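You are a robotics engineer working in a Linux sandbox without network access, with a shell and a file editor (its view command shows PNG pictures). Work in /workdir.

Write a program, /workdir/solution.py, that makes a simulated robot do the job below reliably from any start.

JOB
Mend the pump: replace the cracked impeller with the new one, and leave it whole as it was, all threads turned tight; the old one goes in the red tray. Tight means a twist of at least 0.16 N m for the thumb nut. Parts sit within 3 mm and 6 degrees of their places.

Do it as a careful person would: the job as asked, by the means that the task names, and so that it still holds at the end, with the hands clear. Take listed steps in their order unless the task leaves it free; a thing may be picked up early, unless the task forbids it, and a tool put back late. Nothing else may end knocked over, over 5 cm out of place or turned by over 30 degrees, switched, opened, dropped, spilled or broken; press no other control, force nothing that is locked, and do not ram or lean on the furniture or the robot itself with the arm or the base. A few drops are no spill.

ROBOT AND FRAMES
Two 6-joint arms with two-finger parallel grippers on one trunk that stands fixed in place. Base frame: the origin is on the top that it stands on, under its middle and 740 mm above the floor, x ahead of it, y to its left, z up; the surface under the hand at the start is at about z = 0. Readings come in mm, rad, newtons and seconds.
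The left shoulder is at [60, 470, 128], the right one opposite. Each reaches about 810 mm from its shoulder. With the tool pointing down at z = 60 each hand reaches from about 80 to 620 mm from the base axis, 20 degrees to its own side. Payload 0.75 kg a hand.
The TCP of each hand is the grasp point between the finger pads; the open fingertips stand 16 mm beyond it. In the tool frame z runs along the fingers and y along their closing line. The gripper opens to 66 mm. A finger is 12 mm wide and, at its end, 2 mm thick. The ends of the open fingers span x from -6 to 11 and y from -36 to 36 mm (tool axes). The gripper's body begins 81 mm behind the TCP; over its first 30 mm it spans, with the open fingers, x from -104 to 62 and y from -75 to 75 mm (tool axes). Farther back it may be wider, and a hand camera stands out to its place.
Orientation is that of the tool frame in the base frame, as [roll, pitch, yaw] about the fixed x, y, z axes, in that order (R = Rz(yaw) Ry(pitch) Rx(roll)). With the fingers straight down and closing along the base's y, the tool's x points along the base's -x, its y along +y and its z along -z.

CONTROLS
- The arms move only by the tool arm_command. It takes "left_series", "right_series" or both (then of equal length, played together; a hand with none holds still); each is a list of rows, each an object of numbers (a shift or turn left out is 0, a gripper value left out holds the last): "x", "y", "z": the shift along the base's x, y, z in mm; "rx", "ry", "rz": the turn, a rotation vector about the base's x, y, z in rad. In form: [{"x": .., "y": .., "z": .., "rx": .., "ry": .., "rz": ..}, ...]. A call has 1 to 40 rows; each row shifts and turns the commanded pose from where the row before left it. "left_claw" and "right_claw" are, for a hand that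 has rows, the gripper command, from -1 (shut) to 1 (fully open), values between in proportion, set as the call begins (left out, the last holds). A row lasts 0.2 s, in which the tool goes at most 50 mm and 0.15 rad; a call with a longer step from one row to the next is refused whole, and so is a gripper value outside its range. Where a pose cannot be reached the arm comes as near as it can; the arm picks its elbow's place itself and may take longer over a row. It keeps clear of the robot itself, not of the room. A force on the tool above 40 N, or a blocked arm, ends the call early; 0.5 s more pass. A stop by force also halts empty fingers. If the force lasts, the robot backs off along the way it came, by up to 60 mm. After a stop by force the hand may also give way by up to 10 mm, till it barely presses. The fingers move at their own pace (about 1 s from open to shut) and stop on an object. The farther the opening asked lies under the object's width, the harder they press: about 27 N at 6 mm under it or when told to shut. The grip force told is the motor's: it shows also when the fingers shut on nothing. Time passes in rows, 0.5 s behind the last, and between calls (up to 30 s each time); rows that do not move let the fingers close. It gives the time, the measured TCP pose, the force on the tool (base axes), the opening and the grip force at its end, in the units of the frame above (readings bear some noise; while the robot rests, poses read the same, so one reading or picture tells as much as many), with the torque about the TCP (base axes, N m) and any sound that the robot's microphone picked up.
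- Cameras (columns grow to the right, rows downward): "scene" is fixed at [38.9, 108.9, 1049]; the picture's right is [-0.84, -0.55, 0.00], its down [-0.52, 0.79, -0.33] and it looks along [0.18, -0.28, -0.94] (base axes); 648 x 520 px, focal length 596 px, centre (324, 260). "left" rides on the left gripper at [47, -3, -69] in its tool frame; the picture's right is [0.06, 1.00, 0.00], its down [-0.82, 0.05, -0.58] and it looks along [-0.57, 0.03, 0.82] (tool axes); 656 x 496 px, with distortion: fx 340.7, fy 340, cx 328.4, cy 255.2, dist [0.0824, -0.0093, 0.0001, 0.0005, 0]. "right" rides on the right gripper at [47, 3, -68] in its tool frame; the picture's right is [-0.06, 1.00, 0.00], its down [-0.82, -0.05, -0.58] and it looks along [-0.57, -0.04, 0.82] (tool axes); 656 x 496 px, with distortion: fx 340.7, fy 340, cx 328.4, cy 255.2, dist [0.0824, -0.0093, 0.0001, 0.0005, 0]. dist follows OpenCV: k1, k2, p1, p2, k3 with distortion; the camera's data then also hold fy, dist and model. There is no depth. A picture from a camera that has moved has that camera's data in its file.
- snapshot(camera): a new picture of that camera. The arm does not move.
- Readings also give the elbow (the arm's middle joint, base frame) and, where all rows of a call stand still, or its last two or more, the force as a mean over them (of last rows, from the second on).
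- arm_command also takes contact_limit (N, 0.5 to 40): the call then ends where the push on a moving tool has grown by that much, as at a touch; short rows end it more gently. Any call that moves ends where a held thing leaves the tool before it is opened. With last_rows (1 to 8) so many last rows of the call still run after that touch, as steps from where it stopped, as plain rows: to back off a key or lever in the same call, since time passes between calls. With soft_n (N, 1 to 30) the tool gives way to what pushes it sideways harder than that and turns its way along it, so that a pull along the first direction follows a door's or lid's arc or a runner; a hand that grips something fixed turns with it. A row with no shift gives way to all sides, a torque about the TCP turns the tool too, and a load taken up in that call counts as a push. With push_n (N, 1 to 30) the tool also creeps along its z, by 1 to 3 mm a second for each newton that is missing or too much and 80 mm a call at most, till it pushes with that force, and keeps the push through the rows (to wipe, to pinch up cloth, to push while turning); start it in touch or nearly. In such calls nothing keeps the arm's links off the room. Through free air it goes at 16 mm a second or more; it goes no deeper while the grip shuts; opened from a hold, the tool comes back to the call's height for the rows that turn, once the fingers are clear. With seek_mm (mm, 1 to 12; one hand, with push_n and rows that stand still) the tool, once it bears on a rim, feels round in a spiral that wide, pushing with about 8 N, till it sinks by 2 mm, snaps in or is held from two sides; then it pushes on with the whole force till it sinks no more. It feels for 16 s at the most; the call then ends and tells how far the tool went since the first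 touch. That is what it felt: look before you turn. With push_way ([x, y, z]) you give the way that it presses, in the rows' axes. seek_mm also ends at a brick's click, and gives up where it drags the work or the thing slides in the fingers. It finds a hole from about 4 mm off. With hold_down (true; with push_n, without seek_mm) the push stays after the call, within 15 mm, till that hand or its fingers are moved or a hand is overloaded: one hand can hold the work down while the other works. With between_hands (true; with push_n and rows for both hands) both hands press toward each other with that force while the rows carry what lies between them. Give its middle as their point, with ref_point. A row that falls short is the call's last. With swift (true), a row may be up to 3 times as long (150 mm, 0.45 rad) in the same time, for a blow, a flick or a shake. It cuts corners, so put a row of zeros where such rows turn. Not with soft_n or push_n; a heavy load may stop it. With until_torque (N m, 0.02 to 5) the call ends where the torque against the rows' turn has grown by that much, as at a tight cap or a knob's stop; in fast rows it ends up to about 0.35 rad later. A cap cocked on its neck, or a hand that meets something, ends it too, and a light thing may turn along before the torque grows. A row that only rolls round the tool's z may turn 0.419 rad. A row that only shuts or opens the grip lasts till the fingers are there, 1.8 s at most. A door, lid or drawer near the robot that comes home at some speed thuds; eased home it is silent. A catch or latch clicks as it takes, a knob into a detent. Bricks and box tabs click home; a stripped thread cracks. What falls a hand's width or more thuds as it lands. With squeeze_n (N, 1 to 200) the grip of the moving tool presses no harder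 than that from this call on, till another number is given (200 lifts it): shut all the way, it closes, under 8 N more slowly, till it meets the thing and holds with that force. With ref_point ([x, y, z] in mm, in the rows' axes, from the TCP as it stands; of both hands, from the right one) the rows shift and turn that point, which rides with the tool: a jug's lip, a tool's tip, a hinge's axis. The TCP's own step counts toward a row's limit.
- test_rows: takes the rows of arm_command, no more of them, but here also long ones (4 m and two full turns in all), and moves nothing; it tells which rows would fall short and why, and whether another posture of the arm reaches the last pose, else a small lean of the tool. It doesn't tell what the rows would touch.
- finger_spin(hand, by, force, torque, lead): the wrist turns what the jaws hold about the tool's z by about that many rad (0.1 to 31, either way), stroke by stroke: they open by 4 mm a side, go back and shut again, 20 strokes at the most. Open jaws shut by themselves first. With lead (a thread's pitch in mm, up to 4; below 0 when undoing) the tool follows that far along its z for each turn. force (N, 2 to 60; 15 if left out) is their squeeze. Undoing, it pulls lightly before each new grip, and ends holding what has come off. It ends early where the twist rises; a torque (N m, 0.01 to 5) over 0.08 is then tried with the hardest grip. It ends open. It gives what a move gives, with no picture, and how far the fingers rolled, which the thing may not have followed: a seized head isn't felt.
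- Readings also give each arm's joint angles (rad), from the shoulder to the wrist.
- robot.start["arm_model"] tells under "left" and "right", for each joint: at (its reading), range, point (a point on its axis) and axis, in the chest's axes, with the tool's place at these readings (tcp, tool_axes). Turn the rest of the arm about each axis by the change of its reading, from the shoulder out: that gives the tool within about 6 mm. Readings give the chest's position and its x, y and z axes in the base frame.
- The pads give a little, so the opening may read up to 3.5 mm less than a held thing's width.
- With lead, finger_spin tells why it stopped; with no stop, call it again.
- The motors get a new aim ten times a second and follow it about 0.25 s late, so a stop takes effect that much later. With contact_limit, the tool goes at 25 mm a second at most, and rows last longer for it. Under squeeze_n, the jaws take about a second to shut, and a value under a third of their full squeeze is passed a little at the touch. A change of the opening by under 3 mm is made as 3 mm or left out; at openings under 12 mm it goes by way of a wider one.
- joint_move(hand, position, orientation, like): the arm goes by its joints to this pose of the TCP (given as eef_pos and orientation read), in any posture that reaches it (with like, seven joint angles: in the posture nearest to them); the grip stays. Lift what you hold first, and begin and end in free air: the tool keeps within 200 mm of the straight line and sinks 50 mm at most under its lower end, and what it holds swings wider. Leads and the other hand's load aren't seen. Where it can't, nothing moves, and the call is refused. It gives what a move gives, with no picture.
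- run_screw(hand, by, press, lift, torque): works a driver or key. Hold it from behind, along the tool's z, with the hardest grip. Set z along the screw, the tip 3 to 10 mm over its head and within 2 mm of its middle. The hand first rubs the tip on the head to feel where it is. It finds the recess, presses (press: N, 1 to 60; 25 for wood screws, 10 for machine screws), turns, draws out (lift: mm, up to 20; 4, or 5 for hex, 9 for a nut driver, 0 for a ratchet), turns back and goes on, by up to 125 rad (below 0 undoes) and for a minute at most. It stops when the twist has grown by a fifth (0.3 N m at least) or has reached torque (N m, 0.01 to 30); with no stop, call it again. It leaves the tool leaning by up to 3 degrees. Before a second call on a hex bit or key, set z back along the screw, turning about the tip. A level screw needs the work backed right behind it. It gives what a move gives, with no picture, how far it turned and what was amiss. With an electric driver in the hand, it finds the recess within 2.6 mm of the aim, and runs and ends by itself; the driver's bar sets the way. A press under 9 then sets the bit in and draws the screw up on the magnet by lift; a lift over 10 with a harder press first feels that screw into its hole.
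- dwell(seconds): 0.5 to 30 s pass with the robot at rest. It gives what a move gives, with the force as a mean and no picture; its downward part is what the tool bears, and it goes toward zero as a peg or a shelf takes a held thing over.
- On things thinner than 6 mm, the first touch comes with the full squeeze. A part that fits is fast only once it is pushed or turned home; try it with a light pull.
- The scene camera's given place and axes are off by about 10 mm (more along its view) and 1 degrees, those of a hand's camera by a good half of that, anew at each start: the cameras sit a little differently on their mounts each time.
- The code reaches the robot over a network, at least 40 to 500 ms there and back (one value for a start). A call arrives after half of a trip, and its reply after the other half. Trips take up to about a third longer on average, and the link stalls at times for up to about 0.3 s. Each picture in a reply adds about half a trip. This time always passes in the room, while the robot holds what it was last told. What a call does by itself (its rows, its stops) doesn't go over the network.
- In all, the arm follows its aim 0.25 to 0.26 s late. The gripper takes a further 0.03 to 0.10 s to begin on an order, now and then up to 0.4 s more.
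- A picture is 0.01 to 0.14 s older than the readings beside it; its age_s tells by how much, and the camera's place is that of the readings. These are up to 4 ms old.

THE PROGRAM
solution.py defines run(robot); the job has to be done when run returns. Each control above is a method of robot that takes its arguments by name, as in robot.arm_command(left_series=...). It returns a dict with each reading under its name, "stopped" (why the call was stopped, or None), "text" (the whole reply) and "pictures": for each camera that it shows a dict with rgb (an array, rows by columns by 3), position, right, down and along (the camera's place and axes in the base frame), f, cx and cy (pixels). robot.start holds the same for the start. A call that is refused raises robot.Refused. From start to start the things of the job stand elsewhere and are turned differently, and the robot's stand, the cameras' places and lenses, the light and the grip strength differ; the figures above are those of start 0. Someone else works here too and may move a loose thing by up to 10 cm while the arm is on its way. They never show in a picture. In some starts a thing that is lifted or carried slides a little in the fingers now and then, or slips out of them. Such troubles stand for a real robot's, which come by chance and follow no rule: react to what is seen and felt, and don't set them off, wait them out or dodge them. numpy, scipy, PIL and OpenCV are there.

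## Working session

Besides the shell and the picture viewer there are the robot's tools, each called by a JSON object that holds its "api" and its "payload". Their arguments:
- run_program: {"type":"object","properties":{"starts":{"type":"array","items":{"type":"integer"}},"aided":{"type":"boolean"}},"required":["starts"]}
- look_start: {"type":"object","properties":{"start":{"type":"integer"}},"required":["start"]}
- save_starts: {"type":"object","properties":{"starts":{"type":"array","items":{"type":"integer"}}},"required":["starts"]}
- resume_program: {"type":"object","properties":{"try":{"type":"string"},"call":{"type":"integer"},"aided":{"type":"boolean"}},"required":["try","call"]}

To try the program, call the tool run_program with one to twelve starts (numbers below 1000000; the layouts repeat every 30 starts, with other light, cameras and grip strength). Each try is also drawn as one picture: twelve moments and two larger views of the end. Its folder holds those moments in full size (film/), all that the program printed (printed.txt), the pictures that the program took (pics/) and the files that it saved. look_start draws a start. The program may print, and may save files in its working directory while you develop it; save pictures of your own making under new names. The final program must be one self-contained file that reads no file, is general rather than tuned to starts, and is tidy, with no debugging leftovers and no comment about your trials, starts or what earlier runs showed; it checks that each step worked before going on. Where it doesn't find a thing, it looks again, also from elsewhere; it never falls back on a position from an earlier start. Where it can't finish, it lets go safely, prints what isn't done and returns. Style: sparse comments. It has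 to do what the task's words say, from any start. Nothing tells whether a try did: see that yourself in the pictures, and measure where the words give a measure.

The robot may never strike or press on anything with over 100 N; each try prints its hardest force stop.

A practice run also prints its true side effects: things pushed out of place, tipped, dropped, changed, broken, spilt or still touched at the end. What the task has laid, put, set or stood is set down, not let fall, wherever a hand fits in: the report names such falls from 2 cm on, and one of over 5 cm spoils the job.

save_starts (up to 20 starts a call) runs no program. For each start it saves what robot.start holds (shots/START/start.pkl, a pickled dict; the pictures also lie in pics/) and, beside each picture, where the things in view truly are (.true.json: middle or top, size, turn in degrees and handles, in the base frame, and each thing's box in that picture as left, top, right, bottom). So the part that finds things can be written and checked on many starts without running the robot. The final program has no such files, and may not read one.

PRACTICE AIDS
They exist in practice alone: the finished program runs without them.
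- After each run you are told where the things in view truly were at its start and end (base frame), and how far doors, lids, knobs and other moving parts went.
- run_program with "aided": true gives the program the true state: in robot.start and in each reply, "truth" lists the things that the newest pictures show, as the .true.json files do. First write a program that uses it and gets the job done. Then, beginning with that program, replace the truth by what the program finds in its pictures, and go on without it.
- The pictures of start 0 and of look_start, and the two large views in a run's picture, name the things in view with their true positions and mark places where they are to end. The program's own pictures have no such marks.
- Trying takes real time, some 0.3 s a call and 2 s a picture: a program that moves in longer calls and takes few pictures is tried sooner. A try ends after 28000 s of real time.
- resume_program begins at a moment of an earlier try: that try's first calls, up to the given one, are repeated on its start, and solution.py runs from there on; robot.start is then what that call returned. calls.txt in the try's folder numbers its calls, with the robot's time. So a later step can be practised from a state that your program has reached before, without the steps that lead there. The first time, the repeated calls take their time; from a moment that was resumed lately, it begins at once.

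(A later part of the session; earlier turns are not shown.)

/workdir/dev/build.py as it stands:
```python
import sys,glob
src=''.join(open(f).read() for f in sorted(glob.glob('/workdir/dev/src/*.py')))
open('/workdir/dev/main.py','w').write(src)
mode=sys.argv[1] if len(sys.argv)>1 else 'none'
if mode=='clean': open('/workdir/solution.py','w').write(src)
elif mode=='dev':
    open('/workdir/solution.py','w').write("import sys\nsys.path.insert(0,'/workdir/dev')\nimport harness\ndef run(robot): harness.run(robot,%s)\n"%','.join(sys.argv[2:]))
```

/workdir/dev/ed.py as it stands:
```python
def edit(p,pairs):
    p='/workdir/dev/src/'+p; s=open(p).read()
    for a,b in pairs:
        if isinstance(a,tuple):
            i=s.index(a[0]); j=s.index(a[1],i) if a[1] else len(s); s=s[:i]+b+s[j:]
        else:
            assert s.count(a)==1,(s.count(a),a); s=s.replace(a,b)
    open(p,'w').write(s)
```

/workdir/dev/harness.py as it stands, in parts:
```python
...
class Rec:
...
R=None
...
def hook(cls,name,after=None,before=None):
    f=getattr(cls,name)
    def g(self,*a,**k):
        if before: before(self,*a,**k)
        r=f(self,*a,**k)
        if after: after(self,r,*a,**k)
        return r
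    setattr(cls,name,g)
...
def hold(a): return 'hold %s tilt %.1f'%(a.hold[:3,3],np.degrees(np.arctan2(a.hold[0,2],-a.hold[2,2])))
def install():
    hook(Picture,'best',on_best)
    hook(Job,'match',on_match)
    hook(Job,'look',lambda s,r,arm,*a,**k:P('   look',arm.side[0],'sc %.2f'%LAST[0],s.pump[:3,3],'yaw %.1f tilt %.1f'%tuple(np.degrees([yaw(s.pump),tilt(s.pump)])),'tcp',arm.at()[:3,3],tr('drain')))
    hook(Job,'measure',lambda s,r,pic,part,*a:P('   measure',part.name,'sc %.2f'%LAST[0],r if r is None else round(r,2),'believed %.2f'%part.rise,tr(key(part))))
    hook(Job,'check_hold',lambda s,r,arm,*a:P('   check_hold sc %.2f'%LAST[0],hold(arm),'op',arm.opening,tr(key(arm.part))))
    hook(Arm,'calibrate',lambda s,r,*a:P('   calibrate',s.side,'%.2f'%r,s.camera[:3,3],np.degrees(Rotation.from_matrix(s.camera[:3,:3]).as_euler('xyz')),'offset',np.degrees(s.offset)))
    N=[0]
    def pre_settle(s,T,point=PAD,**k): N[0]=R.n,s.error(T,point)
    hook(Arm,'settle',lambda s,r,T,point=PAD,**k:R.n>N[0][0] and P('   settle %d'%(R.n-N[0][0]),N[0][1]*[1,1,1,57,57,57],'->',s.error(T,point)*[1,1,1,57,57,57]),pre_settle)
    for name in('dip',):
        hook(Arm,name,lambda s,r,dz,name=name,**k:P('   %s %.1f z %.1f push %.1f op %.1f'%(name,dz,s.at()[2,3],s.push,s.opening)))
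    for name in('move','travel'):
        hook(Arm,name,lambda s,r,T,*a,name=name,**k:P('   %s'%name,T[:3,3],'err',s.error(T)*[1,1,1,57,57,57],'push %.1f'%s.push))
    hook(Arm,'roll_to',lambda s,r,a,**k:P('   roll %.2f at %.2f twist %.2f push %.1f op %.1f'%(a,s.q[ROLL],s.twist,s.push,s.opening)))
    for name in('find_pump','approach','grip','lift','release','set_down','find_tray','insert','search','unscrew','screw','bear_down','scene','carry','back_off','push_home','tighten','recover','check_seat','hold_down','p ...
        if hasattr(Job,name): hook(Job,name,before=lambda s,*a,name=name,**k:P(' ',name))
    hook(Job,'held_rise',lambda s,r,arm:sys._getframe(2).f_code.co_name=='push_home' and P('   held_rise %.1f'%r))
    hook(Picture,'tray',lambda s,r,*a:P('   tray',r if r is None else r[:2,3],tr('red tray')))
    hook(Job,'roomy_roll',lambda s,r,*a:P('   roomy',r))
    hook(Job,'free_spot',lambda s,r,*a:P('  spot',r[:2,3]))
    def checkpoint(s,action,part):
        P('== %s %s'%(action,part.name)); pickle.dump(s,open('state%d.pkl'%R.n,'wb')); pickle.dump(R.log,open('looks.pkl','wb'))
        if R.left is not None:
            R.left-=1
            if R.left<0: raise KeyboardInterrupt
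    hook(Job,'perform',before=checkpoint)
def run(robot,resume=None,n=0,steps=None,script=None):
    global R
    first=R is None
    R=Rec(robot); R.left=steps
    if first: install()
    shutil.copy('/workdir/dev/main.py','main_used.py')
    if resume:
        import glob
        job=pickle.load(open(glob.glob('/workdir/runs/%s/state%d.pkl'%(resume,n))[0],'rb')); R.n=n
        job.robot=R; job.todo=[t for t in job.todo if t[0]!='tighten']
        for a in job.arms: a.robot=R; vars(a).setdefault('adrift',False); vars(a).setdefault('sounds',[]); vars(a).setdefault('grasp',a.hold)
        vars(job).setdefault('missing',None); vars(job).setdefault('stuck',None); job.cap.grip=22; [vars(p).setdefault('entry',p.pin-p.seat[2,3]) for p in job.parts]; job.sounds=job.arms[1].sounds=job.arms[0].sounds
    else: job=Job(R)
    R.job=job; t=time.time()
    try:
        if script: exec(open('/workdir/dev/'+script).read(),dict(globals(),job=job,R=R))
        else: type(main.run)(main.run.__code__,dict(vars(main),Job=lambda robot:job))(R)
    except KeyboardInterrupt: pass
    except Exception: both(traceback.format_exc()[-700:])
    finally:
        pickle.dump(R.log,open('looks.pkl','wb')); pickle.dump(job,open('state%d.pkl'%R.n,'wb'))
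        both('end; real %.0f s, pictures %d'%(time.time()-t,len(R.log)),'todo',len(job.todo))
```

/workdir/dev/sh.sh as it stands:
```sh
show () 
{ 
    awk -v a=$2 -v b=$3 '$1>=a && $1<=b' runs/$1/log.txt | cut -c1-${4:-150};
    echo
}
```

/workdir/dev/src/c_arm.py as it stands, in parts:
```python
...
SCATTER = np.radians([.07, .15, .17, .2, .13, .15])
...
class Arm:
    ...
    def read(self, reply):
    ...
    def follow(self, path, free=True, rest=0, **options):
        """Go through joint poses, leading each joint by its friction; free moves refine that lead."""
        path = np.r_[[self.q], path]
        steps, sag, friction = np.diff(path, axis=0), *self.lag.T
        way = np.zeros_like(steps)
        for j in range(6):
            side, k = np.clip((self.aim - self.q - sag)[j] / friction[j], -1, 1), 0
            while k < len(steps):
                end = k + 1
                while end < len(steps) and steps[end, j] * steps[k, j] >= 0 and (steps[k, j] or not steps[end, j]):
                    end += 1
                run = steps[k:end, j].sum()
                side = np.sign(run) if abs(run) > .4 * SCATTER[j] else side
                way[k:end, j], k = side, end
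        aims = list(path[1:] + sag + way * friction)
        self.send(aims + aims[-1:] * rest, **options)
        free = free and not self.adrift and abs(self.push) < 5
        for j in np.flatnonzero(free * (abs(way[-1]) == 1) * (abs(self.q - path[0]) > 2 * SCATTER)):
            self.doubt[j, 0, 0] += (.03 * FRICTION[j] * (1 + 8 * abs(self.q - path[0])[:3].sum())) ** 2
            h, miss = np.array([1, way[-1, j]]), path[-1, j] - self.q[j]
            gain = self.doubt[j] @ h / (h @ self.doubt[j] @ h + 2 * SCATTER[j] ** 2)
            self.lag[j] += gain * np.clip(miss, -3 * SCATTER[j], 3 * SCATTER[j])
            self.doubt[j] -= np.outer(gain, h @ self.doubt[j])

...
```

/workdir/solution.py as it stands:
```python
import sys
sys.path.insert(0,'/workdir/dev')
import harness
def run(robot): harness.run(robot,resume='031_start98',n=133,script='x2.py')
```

```bash
cd /workdir; cut -c1-150 runs/043_start98/log.txt | grep -v "measure\|calibrate\|match\|check_hold"
```

```text
133  299   back_off
136  303    move [235.1  -3.6 134.2] err [-0.2 -0.9  1.9  0.1 -0.1  0.1] push -2.6
137  304 == take off shaft cap
137  304   approach
138  306    travel [236.3  -3.5 154.9] err [ 0.1 -0.2 10.3  1.1 -0.5 -0.1] push -2.1
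139  306    look r sc 0.81 [235.3  -3.9  -0.4] yaw -87.9 tilt 0.0 tcp [236.1  -3.3 144.6] drain_p[250,11,49]/-88/0
140  307    move [235.3  -3.9 134.6] err [-0.5  1.1  8.7  1.5 -0.2 -0.1] push 1.0
142  310    settle 2 [-0.5  1.1  8.7  1.5 -0.2 -0.1] -> [ 0.5  0.5  9.   1.3 -0.6  0. ]
143  312    move [235.3  -3.9 110.6] err [-0.7  2.2  9.4  1.1 -0.1  0.1] push 0.8
144  312    look r sc 0.76 [235.2  -3.8  -0. ] yaw -87.8 tilt 0.0 tcp [236.   -5.6 101.2] drain_p[250,11,49]/-88/0
151  320    settle 7 [-0.8  2.1  9.8  1.1 -0.1  0.2] -> [-0.7  0.   2.  -0.   0.4 -0. ]
152  320    look r sc 0.76 [235.4  -3.6  -0.2] yaw -87.8 tilt 0.0 tcp [235.8  -3.8 109. ] drain_p[250,11,49]/-88/0
153  322   grip
154  323    dip -1.0 z 108.9 push 0.5 op 26.9
155  325   lift
156  326    dip -18.0 z 108.8 push -5.9 op 13.6
157  326    look r sc 0.75 [235.9  -3.8  -0.1] yaw -88.4 tilt 0.0 tcp [235.7  -3.8 108.8] drain_p[251,10,49]/-89/0
158  327    dip -7.0 z 109.3 push -6.4 op 13.6
159  327    look r sc 0.76 [235.8  -4.8   0.2] yaw -88.2 tilt 0.0 tcp [235.6  -4.5 109.3] drain_p[251,9,49]/-89/0
160  329    dip -7.0 z 110.3 push -7.9 op 13.6
161  329    look r sc 0.80 [235.2  -5.3   1.2] yaw -88.9 tilt 0.1 tcp [235.2  -4.8 110.3] drain_p[250,9,50]/-89/1
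163  332    move [235.3  -3.5 108.7] err [ 0.1  2.2 -0.5  0.5 -0.  -0. ] push 7.6
163  332   release
165  335 ## Trouble: the shaft cap does not come off the pump.
165  335   recover
165  335   back_off
168  339    move [235.4  -5.5 134.2] err [ 0.  -0.1  5.6  0.4 -0.1 -0. ] push -1.2
168  339   find_pump
169  342    travel [217.  -50.1 250. ] err [-0.2 -1.1  8.6  1.  -0.5  0.1] push -1.9
170  342    look r sc 0.88 [235.5  -5.1  -1.3] yaw -88.6 tilt 0.3 tcp [217.3 -48.6 241.5] drain_p[250,9,49]/-89/0
170  342   check_seat
171  345    travel [234.8  -5.  164.7] err [-1.8  0.2  5.3  1.  -0.1  0.1] push -1.7
172  345    look r sc 0.81 [235.   -6.3  -0.4] yaw -88.6 tilt 0.0 tcp [236.5  -5.3 159.5] drain_p[250,9,49]/-89/0
172  345   pull_cap
172  345   hold_down
173  348   find_pump
174  353    travel [217.8  40.6 250. ] err [ 0.1 -0.3  1.  -0.1  0.   0.3] push -3.1
175  353    look l sc 0.88 [236.7  -3.   -0.7] yaw -90.9 tilt 0.3 tcp [217.6  40.7 249.1] drain_p[250,9,49]/-89/0
176  358    travel [267.   40.2 116.3] err [-2.1  0.5  0.4 -0.3 -0.2 -0.4] push 1.3
177  360    move [267.   40.2  92.3] err [ 0.1  0.7 -0.  -0.1 -0.3 -0. ] push 1.4
178  361    dip 8.0 z 86.5 push 4.2 op 66.0
179  362    dip 5.0 z 85.9 push 7.0 op 66.0
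180  363    dip 5.0 z 85.2 push 9.2 op 66.0
181  364    dip 5.0 z 84.3 push 12.3 op 66.0
182  365    dip 5.0 z 84.2 push 17.2 op 66.0
183  366    dip 5.0 z 83.9 push 21.3 op 66.0
184  367    dip 3.6 z 83.9 push 23.5 op 66.0
185  368    dip 2.2 z 83.9 push 25.0 op 66.0
186  369    dip 2.0 z 83.6 push 27.2 op 66.0
186  369   approach
187  374    travel [234.2  -7.9 153.8] err [ 1.2  0.2  3.   0.4 -0.1 -0.1] push 0.1
188  374    look r sc 0.77 [235.7  -6.4   0.7] yaw -88.9 tilt 0.0 tcp [232.6  -8.9 150.6] drain_p[250,8,49]/-89/0
189  376    move [233.7 -11.2 134.2] err [-0.1  0.7  1.6  0.2 -0.2 -0. ] push 1.9
190  378    move [233.7 -11.2 110.2] err [-1.  -0.6  1.   0.2 -0.1 -0. ] push 1.5
191  378    look r sc 0.76 [235.5  -7.5   1.3] yaw -89.1 tilt 0.0 tcp [234.1 -11.9 108.9] drain_p[250,8,49]/-89/0
192  380   grip
193  381    dip -1.0 z 108.0 push -2.1 op 26.5
194  383   lift
195  384    dip -18.0 z 108.4 push -6.5 op 13.6
196  384    look r sc 0.77 [235.3  -7.8   0.6] yaw -89.2 tilt 0.0 tcp [233.4 -12.1 108.4] drain_p[250,8,49]/-89/0
197  385    dip -7.0 z 108.5 push -12.1 op 13.6
198  385    look r sc 0.76 [235.2  -7.9   0.5] yaw -89.1 tilt 0.0 tcp [233.3 -12.2 108.5] drain_p[250,8,49]/-89/0
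199  387    dip -7.0 z 108.5 push -13.6 op 13.6
200  387    look r sc 0.76 [235.   -8.5   0.5] yaw -89.3 tilt 0.0 tcp [233.2 -12.9 108.5] drain_p[250,7,49]/-89/0
201  389 !! arm_command ['heard: pop']
201  389    dip -7.0 z 145.6 push -0.1 op 13.6
202  389    look r sc 0.70 [235.3  -9.   -0.2] yaw -89.2 tilt 0.0 tcp [234.2 -11.6 145.6] drain_p[250,7,49]/-89/0
204  393    move [242.3  87.7 123.3] err [ 0.4  0.1 -1.3  0.2 -0.2  0.3] push -2.1
205  396   spot [116. -84.]
205  396   carry
206  399    travel [115.  -88.4  88.6] err [-0.1 -0.5 -0.2 -0.1 -0.1 -0.1] push 2.6
207  399   set_down
208  402    move [114.9 -89.   27. ] err [ 0.2 -1.3 -0.7 -0.1 -0.1 -0.2] push 1.9
209  404    move [114.9 -89.   18. ] err [ 0.9 -1.7 -1.9 -0.4 -0.1 -0.3] push 4.1
210  404    dip 2.0 z 19.7 push 7.4 op 13.6
210  404   release
213  409    move [115.  -87.1  54.9] err [ 0.  -1.4 -2.  -0.1 -0.1  0.2] push -2.0
214  409   back_off
217  415    move [114.5 -85.3 127.8] err [ 0.5  0.2 -1.4 -0.3 -0.   0.1] push -2.2
218  417 ## end; real 172 s, pictures 17 todo 7
```

```bash
cd /workdir/dev; python - <<'E'
from ed import edit
edit('c_arm.py',[
("""            gain = self.doubt[j] @ h / (h @ self.doubt[j] @ h + 2 * SCATTER[j] ** 2)
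            self.lag[j] += gain * np.clip(miss, -3 * SCATTER[j], 3 * SCATTER[j])
""","""            spread = np.sqrt(h @ self.doubt[j] @ h + 2 * SCATTER[j] ** 2)
            gain = self.doubt[j] @ h / spread ** 2
            self.lag[j] += gain * np.clip(miss, -2.2 * spread, 2.2 * spread)
""")])
s=open('harness.py').read()
s=s.replace("def install():\n","""MOVES=[]
def install():
    def pre_send(s,aims,**k): s._pre=(s.q.copy(),s.aim.copy(),s.lag.copy())
    def post_send(s,r,aims,**k): MOVES.append(dict(n=R.n,side=s.side,q0=s._pre[0],aim0=s._pre[1],lag=s._pre[2],aims=np.array(aims),q=s.q.copy(),push=s.push,part=s.part and s.part.name,opts=k,stack=[x.name for x in traceback.extract_stack() if 'main' in x.filename]))
    hook(Arm,'send',post_send,pre_send)
""")
s=s.replace("        pickle.dump(R.log,open('looks.pkl','wb')); pickle.dump(job,","        pickle.dump(MOVES,open('moves.pkl','wb')); pickle.dump(R.log,open('looks.pkl','wb')); pickle.dump(job,")
s=s.replace("    R=Rec(robot); R.left=steps\n","    R=Rec(robot); R.left=steps; MOVES.clear()\n")
open('harness.py','w').write(s)
E
cd ..; python dev/build.py dev
```

```text
(no output)
```

{"api": "run_program", "payload": {"starts": [81,86,87,88,89,98,109,107,110,90,91,93], "aided": true}}

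```text
start 81: the program ran to its end; ended at 765 s after 478 calls; force stops 0; side effects: none; picture: runs/044_start81/film.png
truly, at the start (base frame, mm): drain pump middle [253.0, 43.0, 49.0], turned -89.0 degrees; new impeller middle [218.0, 284.0, 20.0], turned -175.0 degrees; pump cover middle [248.0, 43.0, 100.0], turned -89.0 degrees; shaft cap middle [248.0, 43.0, 96.0], turned -89.0 degrees; thumb nut middle [247.0, 95.0, 93.0], turned -89.0 degrees; thumb nut middle [249.0, -9.0, 93.0], turned -89.0 degrees; red tray top [244.0, -216.0, 4.0], turned -112.0 degrees; red tray middle [244.0, -216.0, 7.0], turned -112.0 degrees; spares tray middle [218.0, 284.0, 7.0], turned -85.0 degrees; small red t-shirt middle [446.0, 254.0, 11.0], its own corners (two of the hem, then the upper outer ends) [[555.0, 281.0, 12.0], [555.0, 207.0, 8.0], [476.0, 188.0, 9.0], [474.0, 319.0, 11.0]], the middle of its top edge [558.0, 259.0, 8.0], 27% lying open; pump leaflet middle [600.0, -120.0, 133.0], turned -90.0 degrees
truly, at the end (base frame, mm): drain pump middle [261.0, 46.0, 49.0], turned -93.0 degrees; pump cover middle [256.0, 47.0, 100.0], turned -93.0 degrees; shaft cap middle [256.0, 46.0, 96.0], turned -93.0 degrees; thumb nut middle [259.0, 98.0, 93.0], turned 163.0 degrees; thumb nut middle [254.0, -6.0, 93.0], turned 168.0 degrees; cracked impeller middle [243.0, -215.0, 20.0], turned -105.0 degrees; red tray top [244.0, -216.0, 4.0], turned -112.0 degrees; spares tray middle [218.0, 284.0, 7.0], turned -85.0 degrees; red tray middle [244.0, -216.0, 7.0], turned -112.0 degrees; small red t-shirt middle [446.0, 254.0, 11.0], its own corners (two of the hem, then the upper outer ends) [[555.0, 281.0, 12.0], [555.0, 207.0, 8.0], [476.0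, 188.0, 9.0], [474.0, 319.0, 11.0]], the middle of its top edge [558.0, 259.0, 8.0], 27% lying open
478 end; real 1367 s, pictures 106 todo 0

start 86: the program ran to its end; ended at 740 s after 493 calls; force stops 0; side effects: none; picture: runs/044_start86/film.png
truly, at the start (base frame, mm): drain pump middle [166.0, -40.0, 49.0], turned -103.0 degrees; new impeller middle [68.0, 243.0, 20.0], turned 176.0 degrees; pump cover middle [161.0, -39.0, 100.0], turned -103.0 degrees; thumb nut middle [172.0, 12.0, 93.0], turned -103.0 degrees; thumb nut middle [149.0, -89.0, 93.0], turned -103.0 degrees; red tray top [81.0, -256.0, 4.0], turned -108.0 degrees; small red t-shirt middle [296.0, 204.0, 11.0], its own corners (two of the hem, then the upper outer ends) [[405.0, 231.0, 12.0], [405.0, 157.0, 8.0], [326.0, 138.0, 9.0], [324.0, 269.0, 11.0]], the middle of its top edge [408.0, 209.0, 8.0], 27% lying open; pump leaflet middle [450.0, -170.0, 133.0], turned -90.0 degrees; spares tray middle [68.0, 243.0, 7.0], turned -94.0 degrees; red tray middle [81.0, -256.0, 7.0], turned -108.0 degrees
truly, at the end (base frame, mm): drain pump middle [162.0, -45.0, 49.0], turned -96.0 degrees; pump cover middle [158.0, -45.0, 100.0], turned -96.0 degrees; thumb nut middle [162.0, 7.0, 93.0], turned 153.0 degrees; thumb nut middle [152.0, -96.0, 93.0], turned 150.0 degrees; cracked impeller middle [80.0, -255.0, 20.0], turned -86.0 degrees; red tray top [81.0, -256.0, 4.0], turned -108.0 degrees; red tray middle [81.0, -256.0, 7.0], turned -108.0 degrees; small red t-shirt middle [296.0, 204.0, 11.0], its own corners (two of the hem, then the upper outer ends) [[405.0, 231.0, 12.0], [405.0, 157.0, 8.0], [326.0, 138.0, 9.0], [324.0, 269.0, 11.0]], the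 middle of its top edge [408.0, 209.0, 8.0], 27% lying open; spares tray middle [68.0, 243.0, 7.0], turned -94.0 degrees; pump leaflet middle [450.0, -170.0, 133.0], turned -90.0 degrees
63 Trouble: the left arm was stopped.
84 Trouble: the left arm was stopped.
493 end; real 1345 s, pictures 115 todo 0

start 87: the program ran to its end; ended at 685 s after 403 calls; force stops 0; side effects: none; picture: runs/044_start87/film.png
truly, at the start (base frame, mm): drain pump middle [171.0, 101.0, 49.0], turned -117.0 degrees; new impeller middle [218.0, 284.0, 20.0], turned 172.0 degrees; pump cover middle [166.0, 103.0, 100.0], turned -117.0 degrees; thumb nut middle [189.0, 150.0, 93.0], turned -117.0 degrees; thumb nut middle [143.0, 57.0, 93.0], turned -117.0 degrees; red tray top [174.0, -192.0, 4.0], turned -122.0 degrees; small red t-shirt middle [396.0, 254.0, 11.0], its own corners (two of the hem, then the upper outer ends) [[505.0, 281.0, 12.0], [505.0, 207.0, 8.0], [426.0, 188.0, 9.0], [424.0, 319.0, 11.0]], the middle of its top edge [508.0, 259.0, 8.0], 27% lying open; pump leaflet middle [549.0, -154.0, 133.0], turned -90.0 degrees; spares tray middle [218.0, 284.0, 7.0], turned -98.0 degrees; red tray middle [174.0, -192.0, 7.0], turned -122.0 degrees
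truly, at the end (base frame, mm): drain pump middle [166.0, 99.0, 49.0], turned -112.0 degrees; pump cover middle [162.0, 101.0, 100.0], turned -113.0 degrees; thumb nut middle [181.0, 149.0, 93.0], turned 123.0 degrees; thumb nut middle [141.0, 53.0, 93.0], turned 148.0 degrees; cracked impeller middle [171.0, -187.0, 20.0], turned -129.0 degrees; red tray top [174.0, -192.0, 4.0], turned -122.0 degrees; spares tray middle [218.0, 284.0, 7.0], turned -98.0 degrees; red tray middle [174.0, -192.0, 7.0], turned -122.0 degrees; small red t-shirt middle [396.0, 254.0, 11.0], its own corners (two of the hem, then the upper outer ends) [[505.0, 281.0, 12.0], [505.0, 207.0, 8.0], [426.0, 188.0, 9.0], [424.0, 319.0, 11.0]], the middle of its top edge [508.0, 259.0, 8.0], 27% lying open
403 end; real 1231 s, pictures 102 todo 0

start 88: the program ran to its end; ended at 890 s after 501 calls; force stops 0; side effects: none; picture: runs/044_start88/film.png
truly, at the start (base frame, mm): drain pump middle [305.0, 57.0, 49.0], turned -86.0 degrees; new impeller middle [182.0, 283.0, 20.0], turned 150.0 degrees; pump cover middle [299.0, 57.0, 100.0], turned -86.0 degrees; thumb nut middle [296.0, 108.0, 93.0], turned -86.0 degrees; thumb nut middle [303.0, 5.0, 93.0], turned -86.0 degrees; red tray top [179.0, -167.0, 4.0], turned -111.0 degrees; small red t-shirt middle [396.0, 254.0, 11.0], its own corners (two of the hem, then the upper outer ends) [[505.0, 281.0, 12.0], [505.0, 207.0, 8.0], [426.0, 188.0, 9.0], [424.0, 319.0, 11.0]], the middle of its top edge [508.0, 259.0, 8.0], 27% lying open; spares tray middle [182.0, 283.0, 7.0], turned -120.0 degrees; red tray middle [179.0, -167.0, 7.0], turned -111.0 degrees; pump leaflet middle [550.0, -209.0, 133.0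], turned -89.0 degrees
truly, at the end (base frame, mm): drain pump middle [292.0, 44.0, 49.0], turned -74.0 degrees; pump cover middle [288.0, 43.0, 100.0], turned -74.0 degrees; shaft cap middle [287.0, 43.0, 96.0], turned -71.0 degrees; thumb nut middle [273.0, 93.0, 93.0], turned 133.0 degrees; thumb nut middle [302.0, -7.0, 93.0], turned -173.0 degrees; cracked impeller middle [178.0, -164.0, 20.0], turned -89.0 degrees; red tray top [179.0, -166.0, 4.0], turned -111.0 degrees; spares tray middle [182.0, 283.0, 7.0], turned -120.0 degrees; small red t-shirt middle [396.0, 254.0, 11.0], its own corners (two of the hem, then the upper outer ends) [[505.0, 281.0, 12.0], [505.0, 207.0, 8.0], [426.0, 188.0, 9.0], [424.0, 319.0, 11.0]], the middle of its top edge [508.0, 259.0, 8.0], 27% lying open; red tray middle [179.0, -166.0, 7.0], turned -111.0 degrees; pump leaflet middle [550.0, -209.0, 133.0], turned -89.0 degrees
379 Trouble: the left arm was stopped.
501 end; real 1497 s, pictures 117 todo 0

start 89: the program ran to its end; ended at 685 s after 432 calls; force stops 0; side effects: none; picture: runs/044_start89/film.png
truly, at the start (base frame, mm): drain pump middle [180.0, -11.0, 49.0], turned 91.0 degrees; new impeller middle [84.0, -296.0, 20.0], turned 1.0 degrees; pump cover middle [185.0, -11.0, 100.0], turned 91.0 degrees; thumb nut middle [186.0, -63.0, 93.0], turned 91.0 degrees; thumb nut middle [184.0, 41.0, 93.0], turned 91.0 degrees; red tray top [73.0, 228.0, 4.0], turned 115.0 degrees; red tray middle [73.0, 228.0, 7.0], turned 115.0 degrees; spares tray middle [84.0, -296.0, 7.0], turned 91.0 degrees
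truly, at the end (base frame, mm): drain pump middle [181.0, -11.0, 49.0], turned 90.0 degrees; pump cover middle [186.0, -11.0, 100.0], turned 90.0 degrees; thumb nut middle [186.0, -63.0, 93.0], turned -13.0 degrees; thumb nut middle [186.0, 41.0, 93.0], turned -19.0 degrees; cracked impeller middle [75.0, 229.0, 20.0], turned 71.0 degrees; red tray top [73.0, 228.0, 4.0], turned 115.0 degrees; spares tray middle [84.0, -296.0, 7.0], turned 91.0 degrees; red tray middle [73.0, 228.0, 7.0], turned 115.0 degrees
432 end; real 1349 s, pictures 101 todo 0

start 98: the program ran to its end; ended at 711 s after 415 calls; force stops 0; side effects: none; picture: runs/044_start98/film.png
truly, at the start (base frame, mm): drain pump middle [249.0, 13.0, 49.0], turned -89.0 degrees; new impeller middle [188.0, 334.0, 20.0], turned 160.0 degrees; pump cover middle [243.0, 12.0, 100.0], turned -89.0 degrees; shaft cap middle [243.0, 12.0, 96.0], turned -89.0 degrees; thumb nut middle [242.0, 64.0, 93.0], turned -89.0 degrees; thumb nut middle [245.0, -40.0, 93.0], turned -89.0 degrees; red tray top [213.0, -183.0, 4.0], turned -88.0 degrees; red tray middle [213.0, -183.0, 7.0], turned -88.0 degrees; small red t-shirt middle [396.0, 254.0, 11.0], its own corners (two of the hem, then the upper outer ends) [[505.0, 281.0, 12.0], [505.0, 207.0, 8.0], [426.0, 188.0, 9.0], [424.0, 319.0, 11.0]], the middle of its top edge [508.0, 259.0, 8.0], 27% lying open; pump leaflet middle [551.0, -129.0, 133.0], turned -90.0 degrees; spares tray middle [188.0, 334.0, 7.0], turned -110.0 degrees
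truly, at the end (base frame, mm): drain pump middle [251.0, 13.0, 49.0], turned -89.0 degrees; pump cover middle [246.0, 12.0, 100.0], turned -89.0 degrees; shaft cap middle [246.0, 13.0, 96.0], turned -91.0 degrees; thumb nut middle [244.0, 65.0, 93.0], turned 167.0 degrees; thumb nut middle [247.0, -39.0, 93.0], turned 166.0 degrees; cracked impeller middle [215.0, -183.0, 20.0], turned -97.0 degrees; red tray top [214.0, -183.0, 4.0], turned -88.0 degrees; spares tray middle [188.0, 334.0, 7.0], turned -110.0 degrees; red tray middle [214.0, -183.0, 7.0], turned -88.0 degrees; small red t-shirt middle [396.0, 254.0, 11.0], its own corners (two of the hem, then the upper outer ends) [[505.0, 281.0, 12.0], [505.0, 207.0, 8.0], [426.0, 188.0, 9.0], [424.0, 319.0, 11.0]], the middle of its top edge [508.0, 259.0, 8.0], 27% lying open
415 end; real 1281 s, pictures 99 todo 0

start 109: the program ran to its end; ended at 718 s after 458 calls; force stops 0; side effects: none; picture: runs/044_start109/film.png
truly, at the start (base frame, mm): drain pump middle [178.0, 49.0, 49.0], turned -118.0 degrees; new impeller middle [260.0, 273.0, 20.0], turned -180.0 degrees; pump cover middle [174.0, 51.0, 100.0], turned -118.0 degrees; thumb nut middle [199.0, 97.0, 93.0], turned -118.0 degrees; thumb nut middle [149.0, 5.0, 93.0], turned -118.0 degrees; red tray top [252.0, -230.0, 4.0], turned -67.0 degrees; small red t-shirt middle [446.0, 204.0, 11.0], its own corners (two of the hem, then the upper outer ends) [[555.0, 231.0, 12.0], [555.0, 157.0, 8.0], [476.0, 138.0, 9.0], [474.0, 269.0, 11.0]], the middle of its top edge [558.0, 209.0, 8.0], 27% lying open; red tray middle [252.0, -230.0, 7.0], turned -67.0 degrees; spares tray middle [260.0, 273.0, 7.0], turned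 -90.0 degrees; pump leaflet middle [599.0, -164.0, 133.0], turned -90.0 degrees
truly, at the end (base frame, mm): drain pump middle [175.0, 51.0, 49.0], turned -121.0 degrees; pump cover middle [171.0, 54.0, 100.0], turned -121.0 degrees; thumb nut middle [197.0, 99.0, 93.0], turned 138.0 degrees; thumb nut middle [144.0, 9.0, 93.0], turned 134.0 degrees; cracked impeller middle [253.0, -232.0, 20.0], turned -152.0 degrees; red tray top [252.0, -230.0, 4.0], turned -67.0 degrees; spares tray middle [260.0, 273.0, 7.0], turned -90.0 degrees; red tray middle [252.0, -230.0, 7.0], turned -67.0 degrees; small red t-shirt middle [446.0, 204.0, 11.0], its own corners (two of the hem, then the upper outer ends) [[555.0, 231.0, 12.0], [555.0, 157.0, 8.0], [476.0, 138.0, 9.0], [474.0, 269.0, 11.0]], the middle of its top edge [558.0, 209.0, 8.0], 27% lying open
219 Trouble: the hand does not get round the shaft cap.
458 end; real 1338 s, pictures 105 todo 0

start 107: the program ran to its end; ended at 702 s after 452 calls; force stops 0; side effects: none; picture: runs/044_start107/film.png
truly, at the start (base frame, mm): drain pump middle [265.0, 58.0, 49.0], turned -60.0 degrees; new impeller middle [215.0, 257.0, 20.0], turned 177.0 degrees; pump cover middle [260.0, 55.0, 100.0], turned -60.0 degrees; shaft cap middle [260.0, 55.0, 96.0], turned -60.0 degrees; thumb nut middle [234.0, 100.0, 93.0], turned -60.0 degrees; thumb nut middle [286.0, 10.0, 93.0], turned -60.0 degrees; red tray top [211.0, -211.0, 4.0], turned -129.0 degrees; small red t-shirt middle [396.0, 254.0, 11.0], its own corners (two of the hem, then the upper outer ends) [[505.0, 281.0, 12.0], [505.0, 207.0, 8.0], [426.0, 188.0, 9.0], [424.0, 319.0, 11.0]], the middle of its top edge [508.0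, 259.0, 8.0], 27% lying open; spares tray middle [215.0, 257.0, 7.0], turned -93.0 degrees; red tray middle [211.0, -211.0, 7.0], turned -129.0 degrees; pump leaflet middle [550.0, -120.0, 133.0], turned -90.0 degrees
truly, at the end (base frame, mm): drain pump middle [277.0, 52.0, 49.0], turned -69.0 degrees; new impeller middle [273.0, 50.0, 73.0], turned 162.0 degrees; pump cover middle [271.0, 50.0, 100.0], turned -69.0 degrees; shaft cap middle [272.0, 50.0, 96.0], turned -67.0 degrees; thumb nut middle [253.0, 98.0, 93.0], turned -175.0 degrees; thumb nut middle [291.0, 1.0, 93.0], turned 162.0 degrees; cracked impeller middle [209.0, -210.0, 20.0], turned -70.0 degrees; red tray top [211.0, -211.0, 4.0], turned -129.0 degrees; spares tray middle [215.0, 257.0, 7.0], turned -93.0 degrees; red tray middle [211.0, -211.0, 7.0], turned -129.0 degrees; small red t-shirt middle [396.0, 254.0, 11.0], its own corners (two of the hem, then the upper outer ends) [[505.0, 281.0, 12.0], [505.0, 207.0, 8.0], [426.0, 188.0, 9.0], [424.0, 319.0, 11.0]], the middle of its top edge [508.0, 259.0, 8.0], 27% lying open
176 Trouble: the hand does not get round the new impeller.
452 end; real 1295 s, pictures 108 todo 0

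start 110: the program ran to its end; ended at 702 s after 466 calls; force stops 0; side effects: none; picture: runs/044_start110/film.png
truly, at the start (base frame, mm): drain pump middle [179.0, -48.0, 49.0], turned -54.0 degrees; new impeller middle [165.0, 200.0, 20.0], turned -178.0 degrees; pump cover middle [175.0, -51.0, 100.0], turned -54.0 degrees; thumb nut middle [144.0, -9.0, 93.0], turned -54.0 degrees; thumb nut middle [206.0, -93.0, 93.0], turned -54.0 degrees; red tray top [118.0, -222.0, 4.0], turned -96.0 degrees; small red t-shirt middle [346.0, 204.0, 11.0], its own corners (two of the hem, then the upper outer ends) [[455.0, 231.0, 12.0], [455.0, 157.0, 8.0], [376.0, 138.0, 9.0], [374.0, 269.0, 11.0]], the middle of its top edge [458.0, 209.0, 8.0], 27% lying open; pump leaflet middle [506.0, -182.0, 133.0], turned -90.0 degrees; red tray middle [118.0, -222.0, 7.0], turned -96.0 degrees; spares tray middle [165.0, 200.0, 7.0], turned -88.0 degrees
truly, at the end (base frame, mm): drain pump middle [179.0, -46.0, 49.0], turned -52.0 degrees; pump cover middle [175.0, -48.0, 100.0], turned -51.0 degrees; thumb nut middle [143.0, -8.0, 93.0], turned -161.0 degrees; thumb nut middle [207.0, -90.0, 93.0], turned -160.0 degrees; cracked impeller middle [117.0, -225.0, 20.0], turned -51.0 degrees; red tray top [118.0, -222.0, 4.0], turned -96.0 degrees; spares tray middle [165.0, 200.0, 7.0], turned -88.0 degrees; small red t-shirt middle [346.0, 204.0, 11.0], its own corners (two of the hem, then the upper outer ends) [[455.0, 231.0, 12.0], [455.0, 157.0, 8.0], [376.0, 138.0, 9.0], [374.0, 269.0, 11.0]], the middle of its top edge [458.0, 209.0, 8.0], 27% lying open; red tray middle [118.0, -222.0, 7.0], turned -96.0 degrees; pump leaflet middle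 [506.0, -182.0, 133.0], turned -90.0 degrees
187 Trouble: the hand does not get round the new impeller.
466 end; real 1304 s, pictures 111 todo 0

start 90: the program ran to its end; ended at 681 s after 454 calls; force stops 0; side effects: none; picture: runs/044_start90/film.png
truly, at the start (base frame, mm): drain pump middle [171.0, -21.0, 49.0], turned -135.0 degrees; new impeller middle [246.0, 227.0, 20.0], turned 174.0 degrees; pump cover middle [167.0, -17.0, 100.0], turned -135.0 degrees; shaft cap middle [167.0, -17.0, 96.0], turned -135.0 degrees; thumb nut middle [204.0, 19.0, 93.0], turned -135.0 degrees; thumb nut middle [131.0, -54.0, 93.0], turned -135.0 degrees; red tray top [219.0, -236.0, 4.0], turned -61.0 degrees; small red t-shirt middle [446.0, 204.0, 11.0], its own corners (two of the hem, then the upper outer ends) [[555.0, 231.0, 12.0], [555.0, 157.0, 8.0], [476.0, 138.0, 9.0], [474.0, 269.0, 11.0]], the middle of its top edge [558.0, 209.0, 8.0], 27% lying open; spares tray middle [246.0, 227.0, 7.0], turned -96.0 degrees; red tray middle [219.0, -236.0, 7.0], turned -61.0 degrees; pump leaflet middle [602.0, -228.0, 133.0], turned -88.0 degrees
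truly, at the end (base frame, mm): drain pump middle [172.0, -19.0, 49.0], turned -135.0 degrees; pump cover middle [169.0, -15.0, 100.0], turned -134.0 degrees; shaft cap middle [168.0, -15.0, 96.0], turned -134.0 degrees; thumb nut middle [204.0, 22.0, 93.0], turned 120.0 degrees; thumb nut middle [131.0, -52.0, 93.0], turned 143.0 degrees; cracked impeller middle [222.0, -238.0, 20.0], turned -150.0 degrees; red tray top [219.0, -236.0, 4.0], turned -61.0 degrees; red tray middle [219.0, -236.0, 7.0], turned -61.0 degrees; spares tray middle [246.0, 227.0, 7.0], turned -96.0 degrees; small red t-shirt middle [446.0, 204.0, 11.0], its own corners (two of the hem, then the upper outer ends) [[555.0, 231.0, 12.0], [555.0, 157.0, 8.0], [476.0, 138.0, 9.0], [474.0, 269.0, 11.0]], the middle of its top edge [558.0, 209.0, 8.0], 27% lying open
178 Trouble: the hand does not get round the new impeller.
454 end; real 1317 s, pictures 109 todo 0

start 91: the program ran to its end; ended at 846 s after 533 calls; force stops 0; side effects: none; picture: runs/044_start91/film.png
truly, at the start (base frame, mm): drain pump middle [138.0, 18.0, 49.0], turned -83.0 degrees; new impeller middle [67.0, 267.0, 20.0], turned -170.0 degrees; pump cover middle [133.0, 17.0, 100.0], turned -83.0 degrees; thumb nut middle [127.0, 69.0, 93.0], turned -83.0 degrees; thumb nut middle [139.0, -35.0, 93.0], turned -83.0 degrees; red tray top [92.0, -146.0, 4.0], turned -87.0 degrees; pump leaflet middle [450.0, -120.0, 133.0], turned -90.0 degrees; small red t-shirt middle [296.0, 254.0, 11.0], its own corners (two of the hem, then the upper outer ends) [[405.0, 281.0, 12.0], [405.0, 207.0, 8.0], [326.0, 188.0, 9.0], [324.0, 319.0, 11.0]], the middle of its top edge [408.0, 259.0, 8.0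], 27% lying open; red tray middle [92.0, -146.0, 7.0], turned -87.0 degrees; spares tray middle [67.0, 267.0, 7.0], turned -80.0 degrees
truly, at the end (base frame, mm): drain pump middle [141.0, 21.0, 49.0], turned -80.0 degrees; pump cover middle [135.0, 19.0, 100.0], turned -80.0 degrees; thumb nut middle [126.0, 71.0, 93.0], turned 176.0 degrees; thumb nut middle [145.0, -31.0, 93.0], turned 173.0 degrees; cracked impeller middle [91.0, -145.0, 20.0], turned -76.0 degrees; red tray top [92.0, -146.0, 4.0], turned -87.0 degrees; small red t-shirt middle [296.0, 254.0, 11.0], its own corners (two of the hem, then the upper outer ends) [[405.0, 281.0, 12.0], [405.0, 206.0, 8.0], [326.0, 188.0, 9.0], [324.0, 319.0, 11.0]], the middle of its top edge [408.0, 259.0, 8.0], 27% lying open; spares tray middle [67.0, 267.0, 7.0], turned -80.0 degrees; red tray middle [92.0, -146.0, 7.0], turned -87.0 degrees; pump leaflet middle [473.0, -119.0, 133.0], turned -90.0 degrees
199 Trouble: the new impeller is not on its seat.
208 Trouble: the new impeller is not on the pump.
286 Trouble: the hand does not get round the thumb nut.
297 Trouble: the thumb nut is not where it was.
533 end; real 1528 s, pictures 126 todo 0

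start 93: the program ran to its end; ended at 673 s after 419 calls; force stops 0; side effects: none; picture: runs/044_start93/film.png
truly, at the start (base frame, mm): drain pump middle [207.0, 58.0, 49.0], turned -49.0 degrees; new impeller middle [206.0, 281.0, 20.0], turned -162.0 degrees; pump cover middle [203.0, 55.0, 100.0], turned -49.0 degrees; shaft cap middle [203.0, 55.0, 96.0], turned -49.0 degrees; thumb nut middle [169.0, 94.0, 93.0], turned -49.0 degrees; thumb nut middle [237.0, 15.0, 93.0], turned -49.0 degrees; red tray top [169.0, -221.0, 4.0], turned -51.0 degrees; small red t-shirt middle [396.0, 254.0, 11.0], its own corners (two of the hem, then the upper outer ends) [[505.0, 281.0, 12.0], [505.0, 207.0, 8.0], [426.0, 188.0, 9.0], [424.0, 319.0, 11.0]], the middle of its top edge [508.0, 259.0, 8.0], 27% lying open; spares tray middle [206.0, 281.0, 7.0], turned -72.0 degrees; red tray middle [169.0, -221.0, 7.0], turned -51.0 degrees; pump leaflet middle [555.0, -123.0, 133.0], turned -89.0 degrees
truly, at the end (base frame, mm): drain pump middle [208.0, 56.0, 49.0], turned -48.0 degrees; new impeller middle [204.0, 53.0, 73.0], turned 157.0 degrees; pump cover middle [204.0, 52.0, 100.0], turned -48.0 degrees; shaft cap middle [204.0, 53.0, 96.0], turned -47.0 degrees; thumb nut middle [169.0, 91.0, 93.0], turned -154.0 degrees; thumb nut middle [239.0, 14.0, 93.0], turned -163.0 degrees; cracked impeller middle [167.0, -219.0, 20.0], turned -54.0 degrees; red tray top [169.0, -221.0, 4.0], turned -51.0 degrees; spares tray middle [206.0, 281.0, 7.0], turned -72.0 degrees; red tray middle [169.0, -221.0, 7.0], turned -51.0 degrees; small red t-shirt middle [396.0, 254.0, 11.0], its own corners (two of the hem, then the upper outer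 ends) [[505.0, 281.0, 12.0], [505.0, 207.0, 8.0], [426.0, 188.0, 9.0], [424.0, 319.0, 11.0]], the middle of its top edge [508.0, 259.0, 8.0], 27% lying open
419 end; real 1219 s, pictures 105 todo 0
```

```bash
cd /workdir; . dev/sh.sh; show 044_start86 56 90 200 | grep -v "calibrate"; show 044_start88 372 386 220
```

```text
 56  107    settle 1 [-0.2  1.7 -0.9  0.6 -0.   0. ] -> [-0.1 -1.  -0.9 -0.2 -0.   0.3]
 58  112    roll 2.80 at 2.78 twist -0.01 push -0.5 op 25.3
 59  114    move [184.1  16.3 123. ] err [ 0.3  0.8 -0.8  0.2  0.1  0. ] push -2.5
 60  114    look l sc 0.79 [170.8 -34.4   0.4] yaw -103.9 tilt 0.0 tcp [183.9  15.5 123.7] drain_p[166,-41,49]/-103/0
 60  114    measure thumb nut sc 0.86 11.53 believed 6.20 thumb_n[173,11,105]/-21/1 thumb_n[149,-90,93]/-103/0
 60  114   lift
 61  115    move [183.9  15.5 132.7] err [-0.5  1.7 -2.   0.2 -0.  -0. ] push -1.3
 62  115    check_hold sc 0.86 hold [-0.1  0.1 33.8] tilt 0.1 op 25.3 thumb_n[174,8,117]/-21/1 thumb_n[149,-90,93]/-103/0
 62  115    check_hold sc 0.86 hold [-0.1  0.1 33.8] tilt 0.1 op 25.3 thumb_n[174,8,117]/-21/1 thumb_n[149,-90,93]/-103/0
 62  115    look l sc 0.93 [170.9 -34.    0.1] yaw -103.7 tilt 0.0 tcp [184.3  13.8 134.7] drain_p[166,-41,49]/-103/0
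 62  115   spot [296.  52.]
 62  115   carry
 63  121 !! arm_command ['stopped in row 22 (left hand): the held thing left the tool; the commanded pose is now the measured one']
 63  121 ## Trouble: the left arm was stopped.
 63  121   recover
 63  121   back_off
 66  125    move [296.5  50.1 160.3] err [ -1.9   3.1 -12.    1.3   0.9  -0.2] push -1.8
 67  126   find_pump
 68  129    travel [162.2  15.3 250. ] err [-1.5  0.2 -1.4  0.3  0.4 -0.1] push -2.7
 69  129    look l sc 0.89 [172.2 -33.9  -0.4] yaw -104.0 tilt 0.4 tcp [163.4  15.2 251.5] drain_p[166,-41,49]/-103/0
 69  129   check_seat
 70  132    travel [183.6  16.9 165.6] err [ 0.7  0.6  1.4 -0.2 -0.5 -0.1] push 1.6
 71  132    look l sc 0.78 [170.8 -33.6  -0. ] yaw -103.9 tilt 0.0 tcp [182.5  17.7 164. ] drain_p[166,-41,49]/-103/0
 71  132    measure thumb nut sc 0.12 None believed 11.53 thumb_n[284,48,16]/-164/0 thumb_n[149,-90,93]/-103/0
 71  132   search
 72  134    travel [281.   81.6 170. ] err [-0.5  0.7 -1.7  0.   0.2 -0. ] push 2.2
 73  134    match thumb nut [295.5  52.4   0.2] yaw 113 sc 0.95 share 0.99 thumb_n[284,48,16]/-164/0 thumb_n[149,-90,93]/-103/0
 73  134   approach
 74  137    travel [295.5  52.4 101.7] err [ 0.2  0.1 -0.8  0.2 -0.2 -0.1] push 1.8
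 75  137    match thumb nut [295.5  52.1   0.4] yaw 113 sc 0.85 share 0.99 thumb_n[284,48,16]/-164/0 thumb_n[149,-90,93]/-103/0
 75  137    roomy 0
 76  138    move [295.4  52.1  57.4] err [-0.5 -0.5 -0.1 -0.1  0.3  0.2] push 1.9
 77  141    move [295.4  52.1  33.4] err [ 0.5 -1.   0.3 -0.   0.   0.2] push 1.4
 78  141    match thumb nut [295.4  52.1   0.9] yaw 113 sc 0.83 share 1.00 thumb_n[284,48,16]/-164/0 thumb_n[149,-90,93]/-103/0
 79  142    settle 1 [ 0.4 -1.1  0.8 -0.   0.   0.1] -> [ 0.6 -0.6  1.8  0.2 -0.1  0. ]
 80  142   grip
 81  144   lift
 82  146    move [295.5  53.3  57.5] err [ 1.4  0.8 -0.5  0.2 -0.3 -0.2] push -2.9
 83  146    check_hold sc 0.83 hold [-1.1  0.1 31.3] tilt -0.1 op 25.3 thumb_n[284,47,42]/-163/0 thumb_n[149,-90,93]/-103/0
 83  146   spot [296.  52.]
 83  146   carry
 84  149 !! arm_command ['heard: thud', 'stopped in row 14 (left hand): the held thing left the tool; the commanded pose is now the measured one']
 84  149 ## Trouble: the left arm was stopped.
 84  149   recover
 84  149   back_off
 87  154    move [297.5  52.9 160.3] err [ -1.9   2.8 -12.    1.4   0.9  -0.2] push -1.2
 88  155   find_pump
 89  158    travel [162.2  15.7 250. ] err [ 0.1  0.9 -1.1  0.2 -0.3  0. ] push -1.0
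 90  158    look l sc 0.89 [171.7 -32.7  -0.6] yaw -103.9 tilt 0.5 tcp [161.9  15.  251.1] drain_p[166,-41,49]/-103/0
 90  158   check_seat

372  681    move [161.2 114.7  31.8] err [ 0.6 -0.4 -1.1  0.   0.1  0.1] push 1.6
373  681    match thumb nut [161.7 114.9  -0.5] yaw 102 sc 0.81 share 1.00 thumb_n[296,108,93]/121/0 thumb_n[153,109,16]/-176/0
374  683    settle 1 [ 1.  -0.2 -0.3  0.   0.1  0.2] -> [ 0.5 -0.3  0.7  0.   0.2 -0. ]
375  684   grip
376  686   lift
377  688    move [161.3 115.3  56.8] err [-0.2  0.  -0.2 -0.   0.2 -0.2] push -2.8
378  688    check_hold sc 0.81 hold [-0.7  0.  32.8] tilt -0.1 op 25.6 thumb_n[296,108,93]/121/0 thumb_n[153,109,41]/-176/0
378  688   insert
379  692 !! arm_command ['heard: thud', 'stopped in row 9 (left hand): the held thing left the tool; the commanded pose is now the measured one']
379  692 ## Trouble: the left arm was stopped.
379  692   recover
379  692   back_off
382  696    move [175.9 105.6 187.5] err [-0.1  1.  -6.3  1.   0.4  0.1] push -2.4
383  697   find_pump
384  700    travel [281.7 108.4 250. ] err [ 0.7 -0.2 -0.4 -0.1 -0.   0.2] push -2.4
385  700    calibrate left 1.00 [ 54.4  -3.1 -75.8] [-34.9   0.1  86. ] offset [-0.   0.2 -0.8 -4.2  1.5  1. ]
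385  700    look l sc 0.78 [308.1  64.5  -0.4] yaw -85.3 tilt 0.3 tcp [281.1 108.6 250.5] drain_p[304,57,49]/-86/0
385  700   check_seat
386  703    travel [311.9  13.5 165.9] err [ 0.   0.2  2.4  0.  -0.1 -0.2] push -2.3
```

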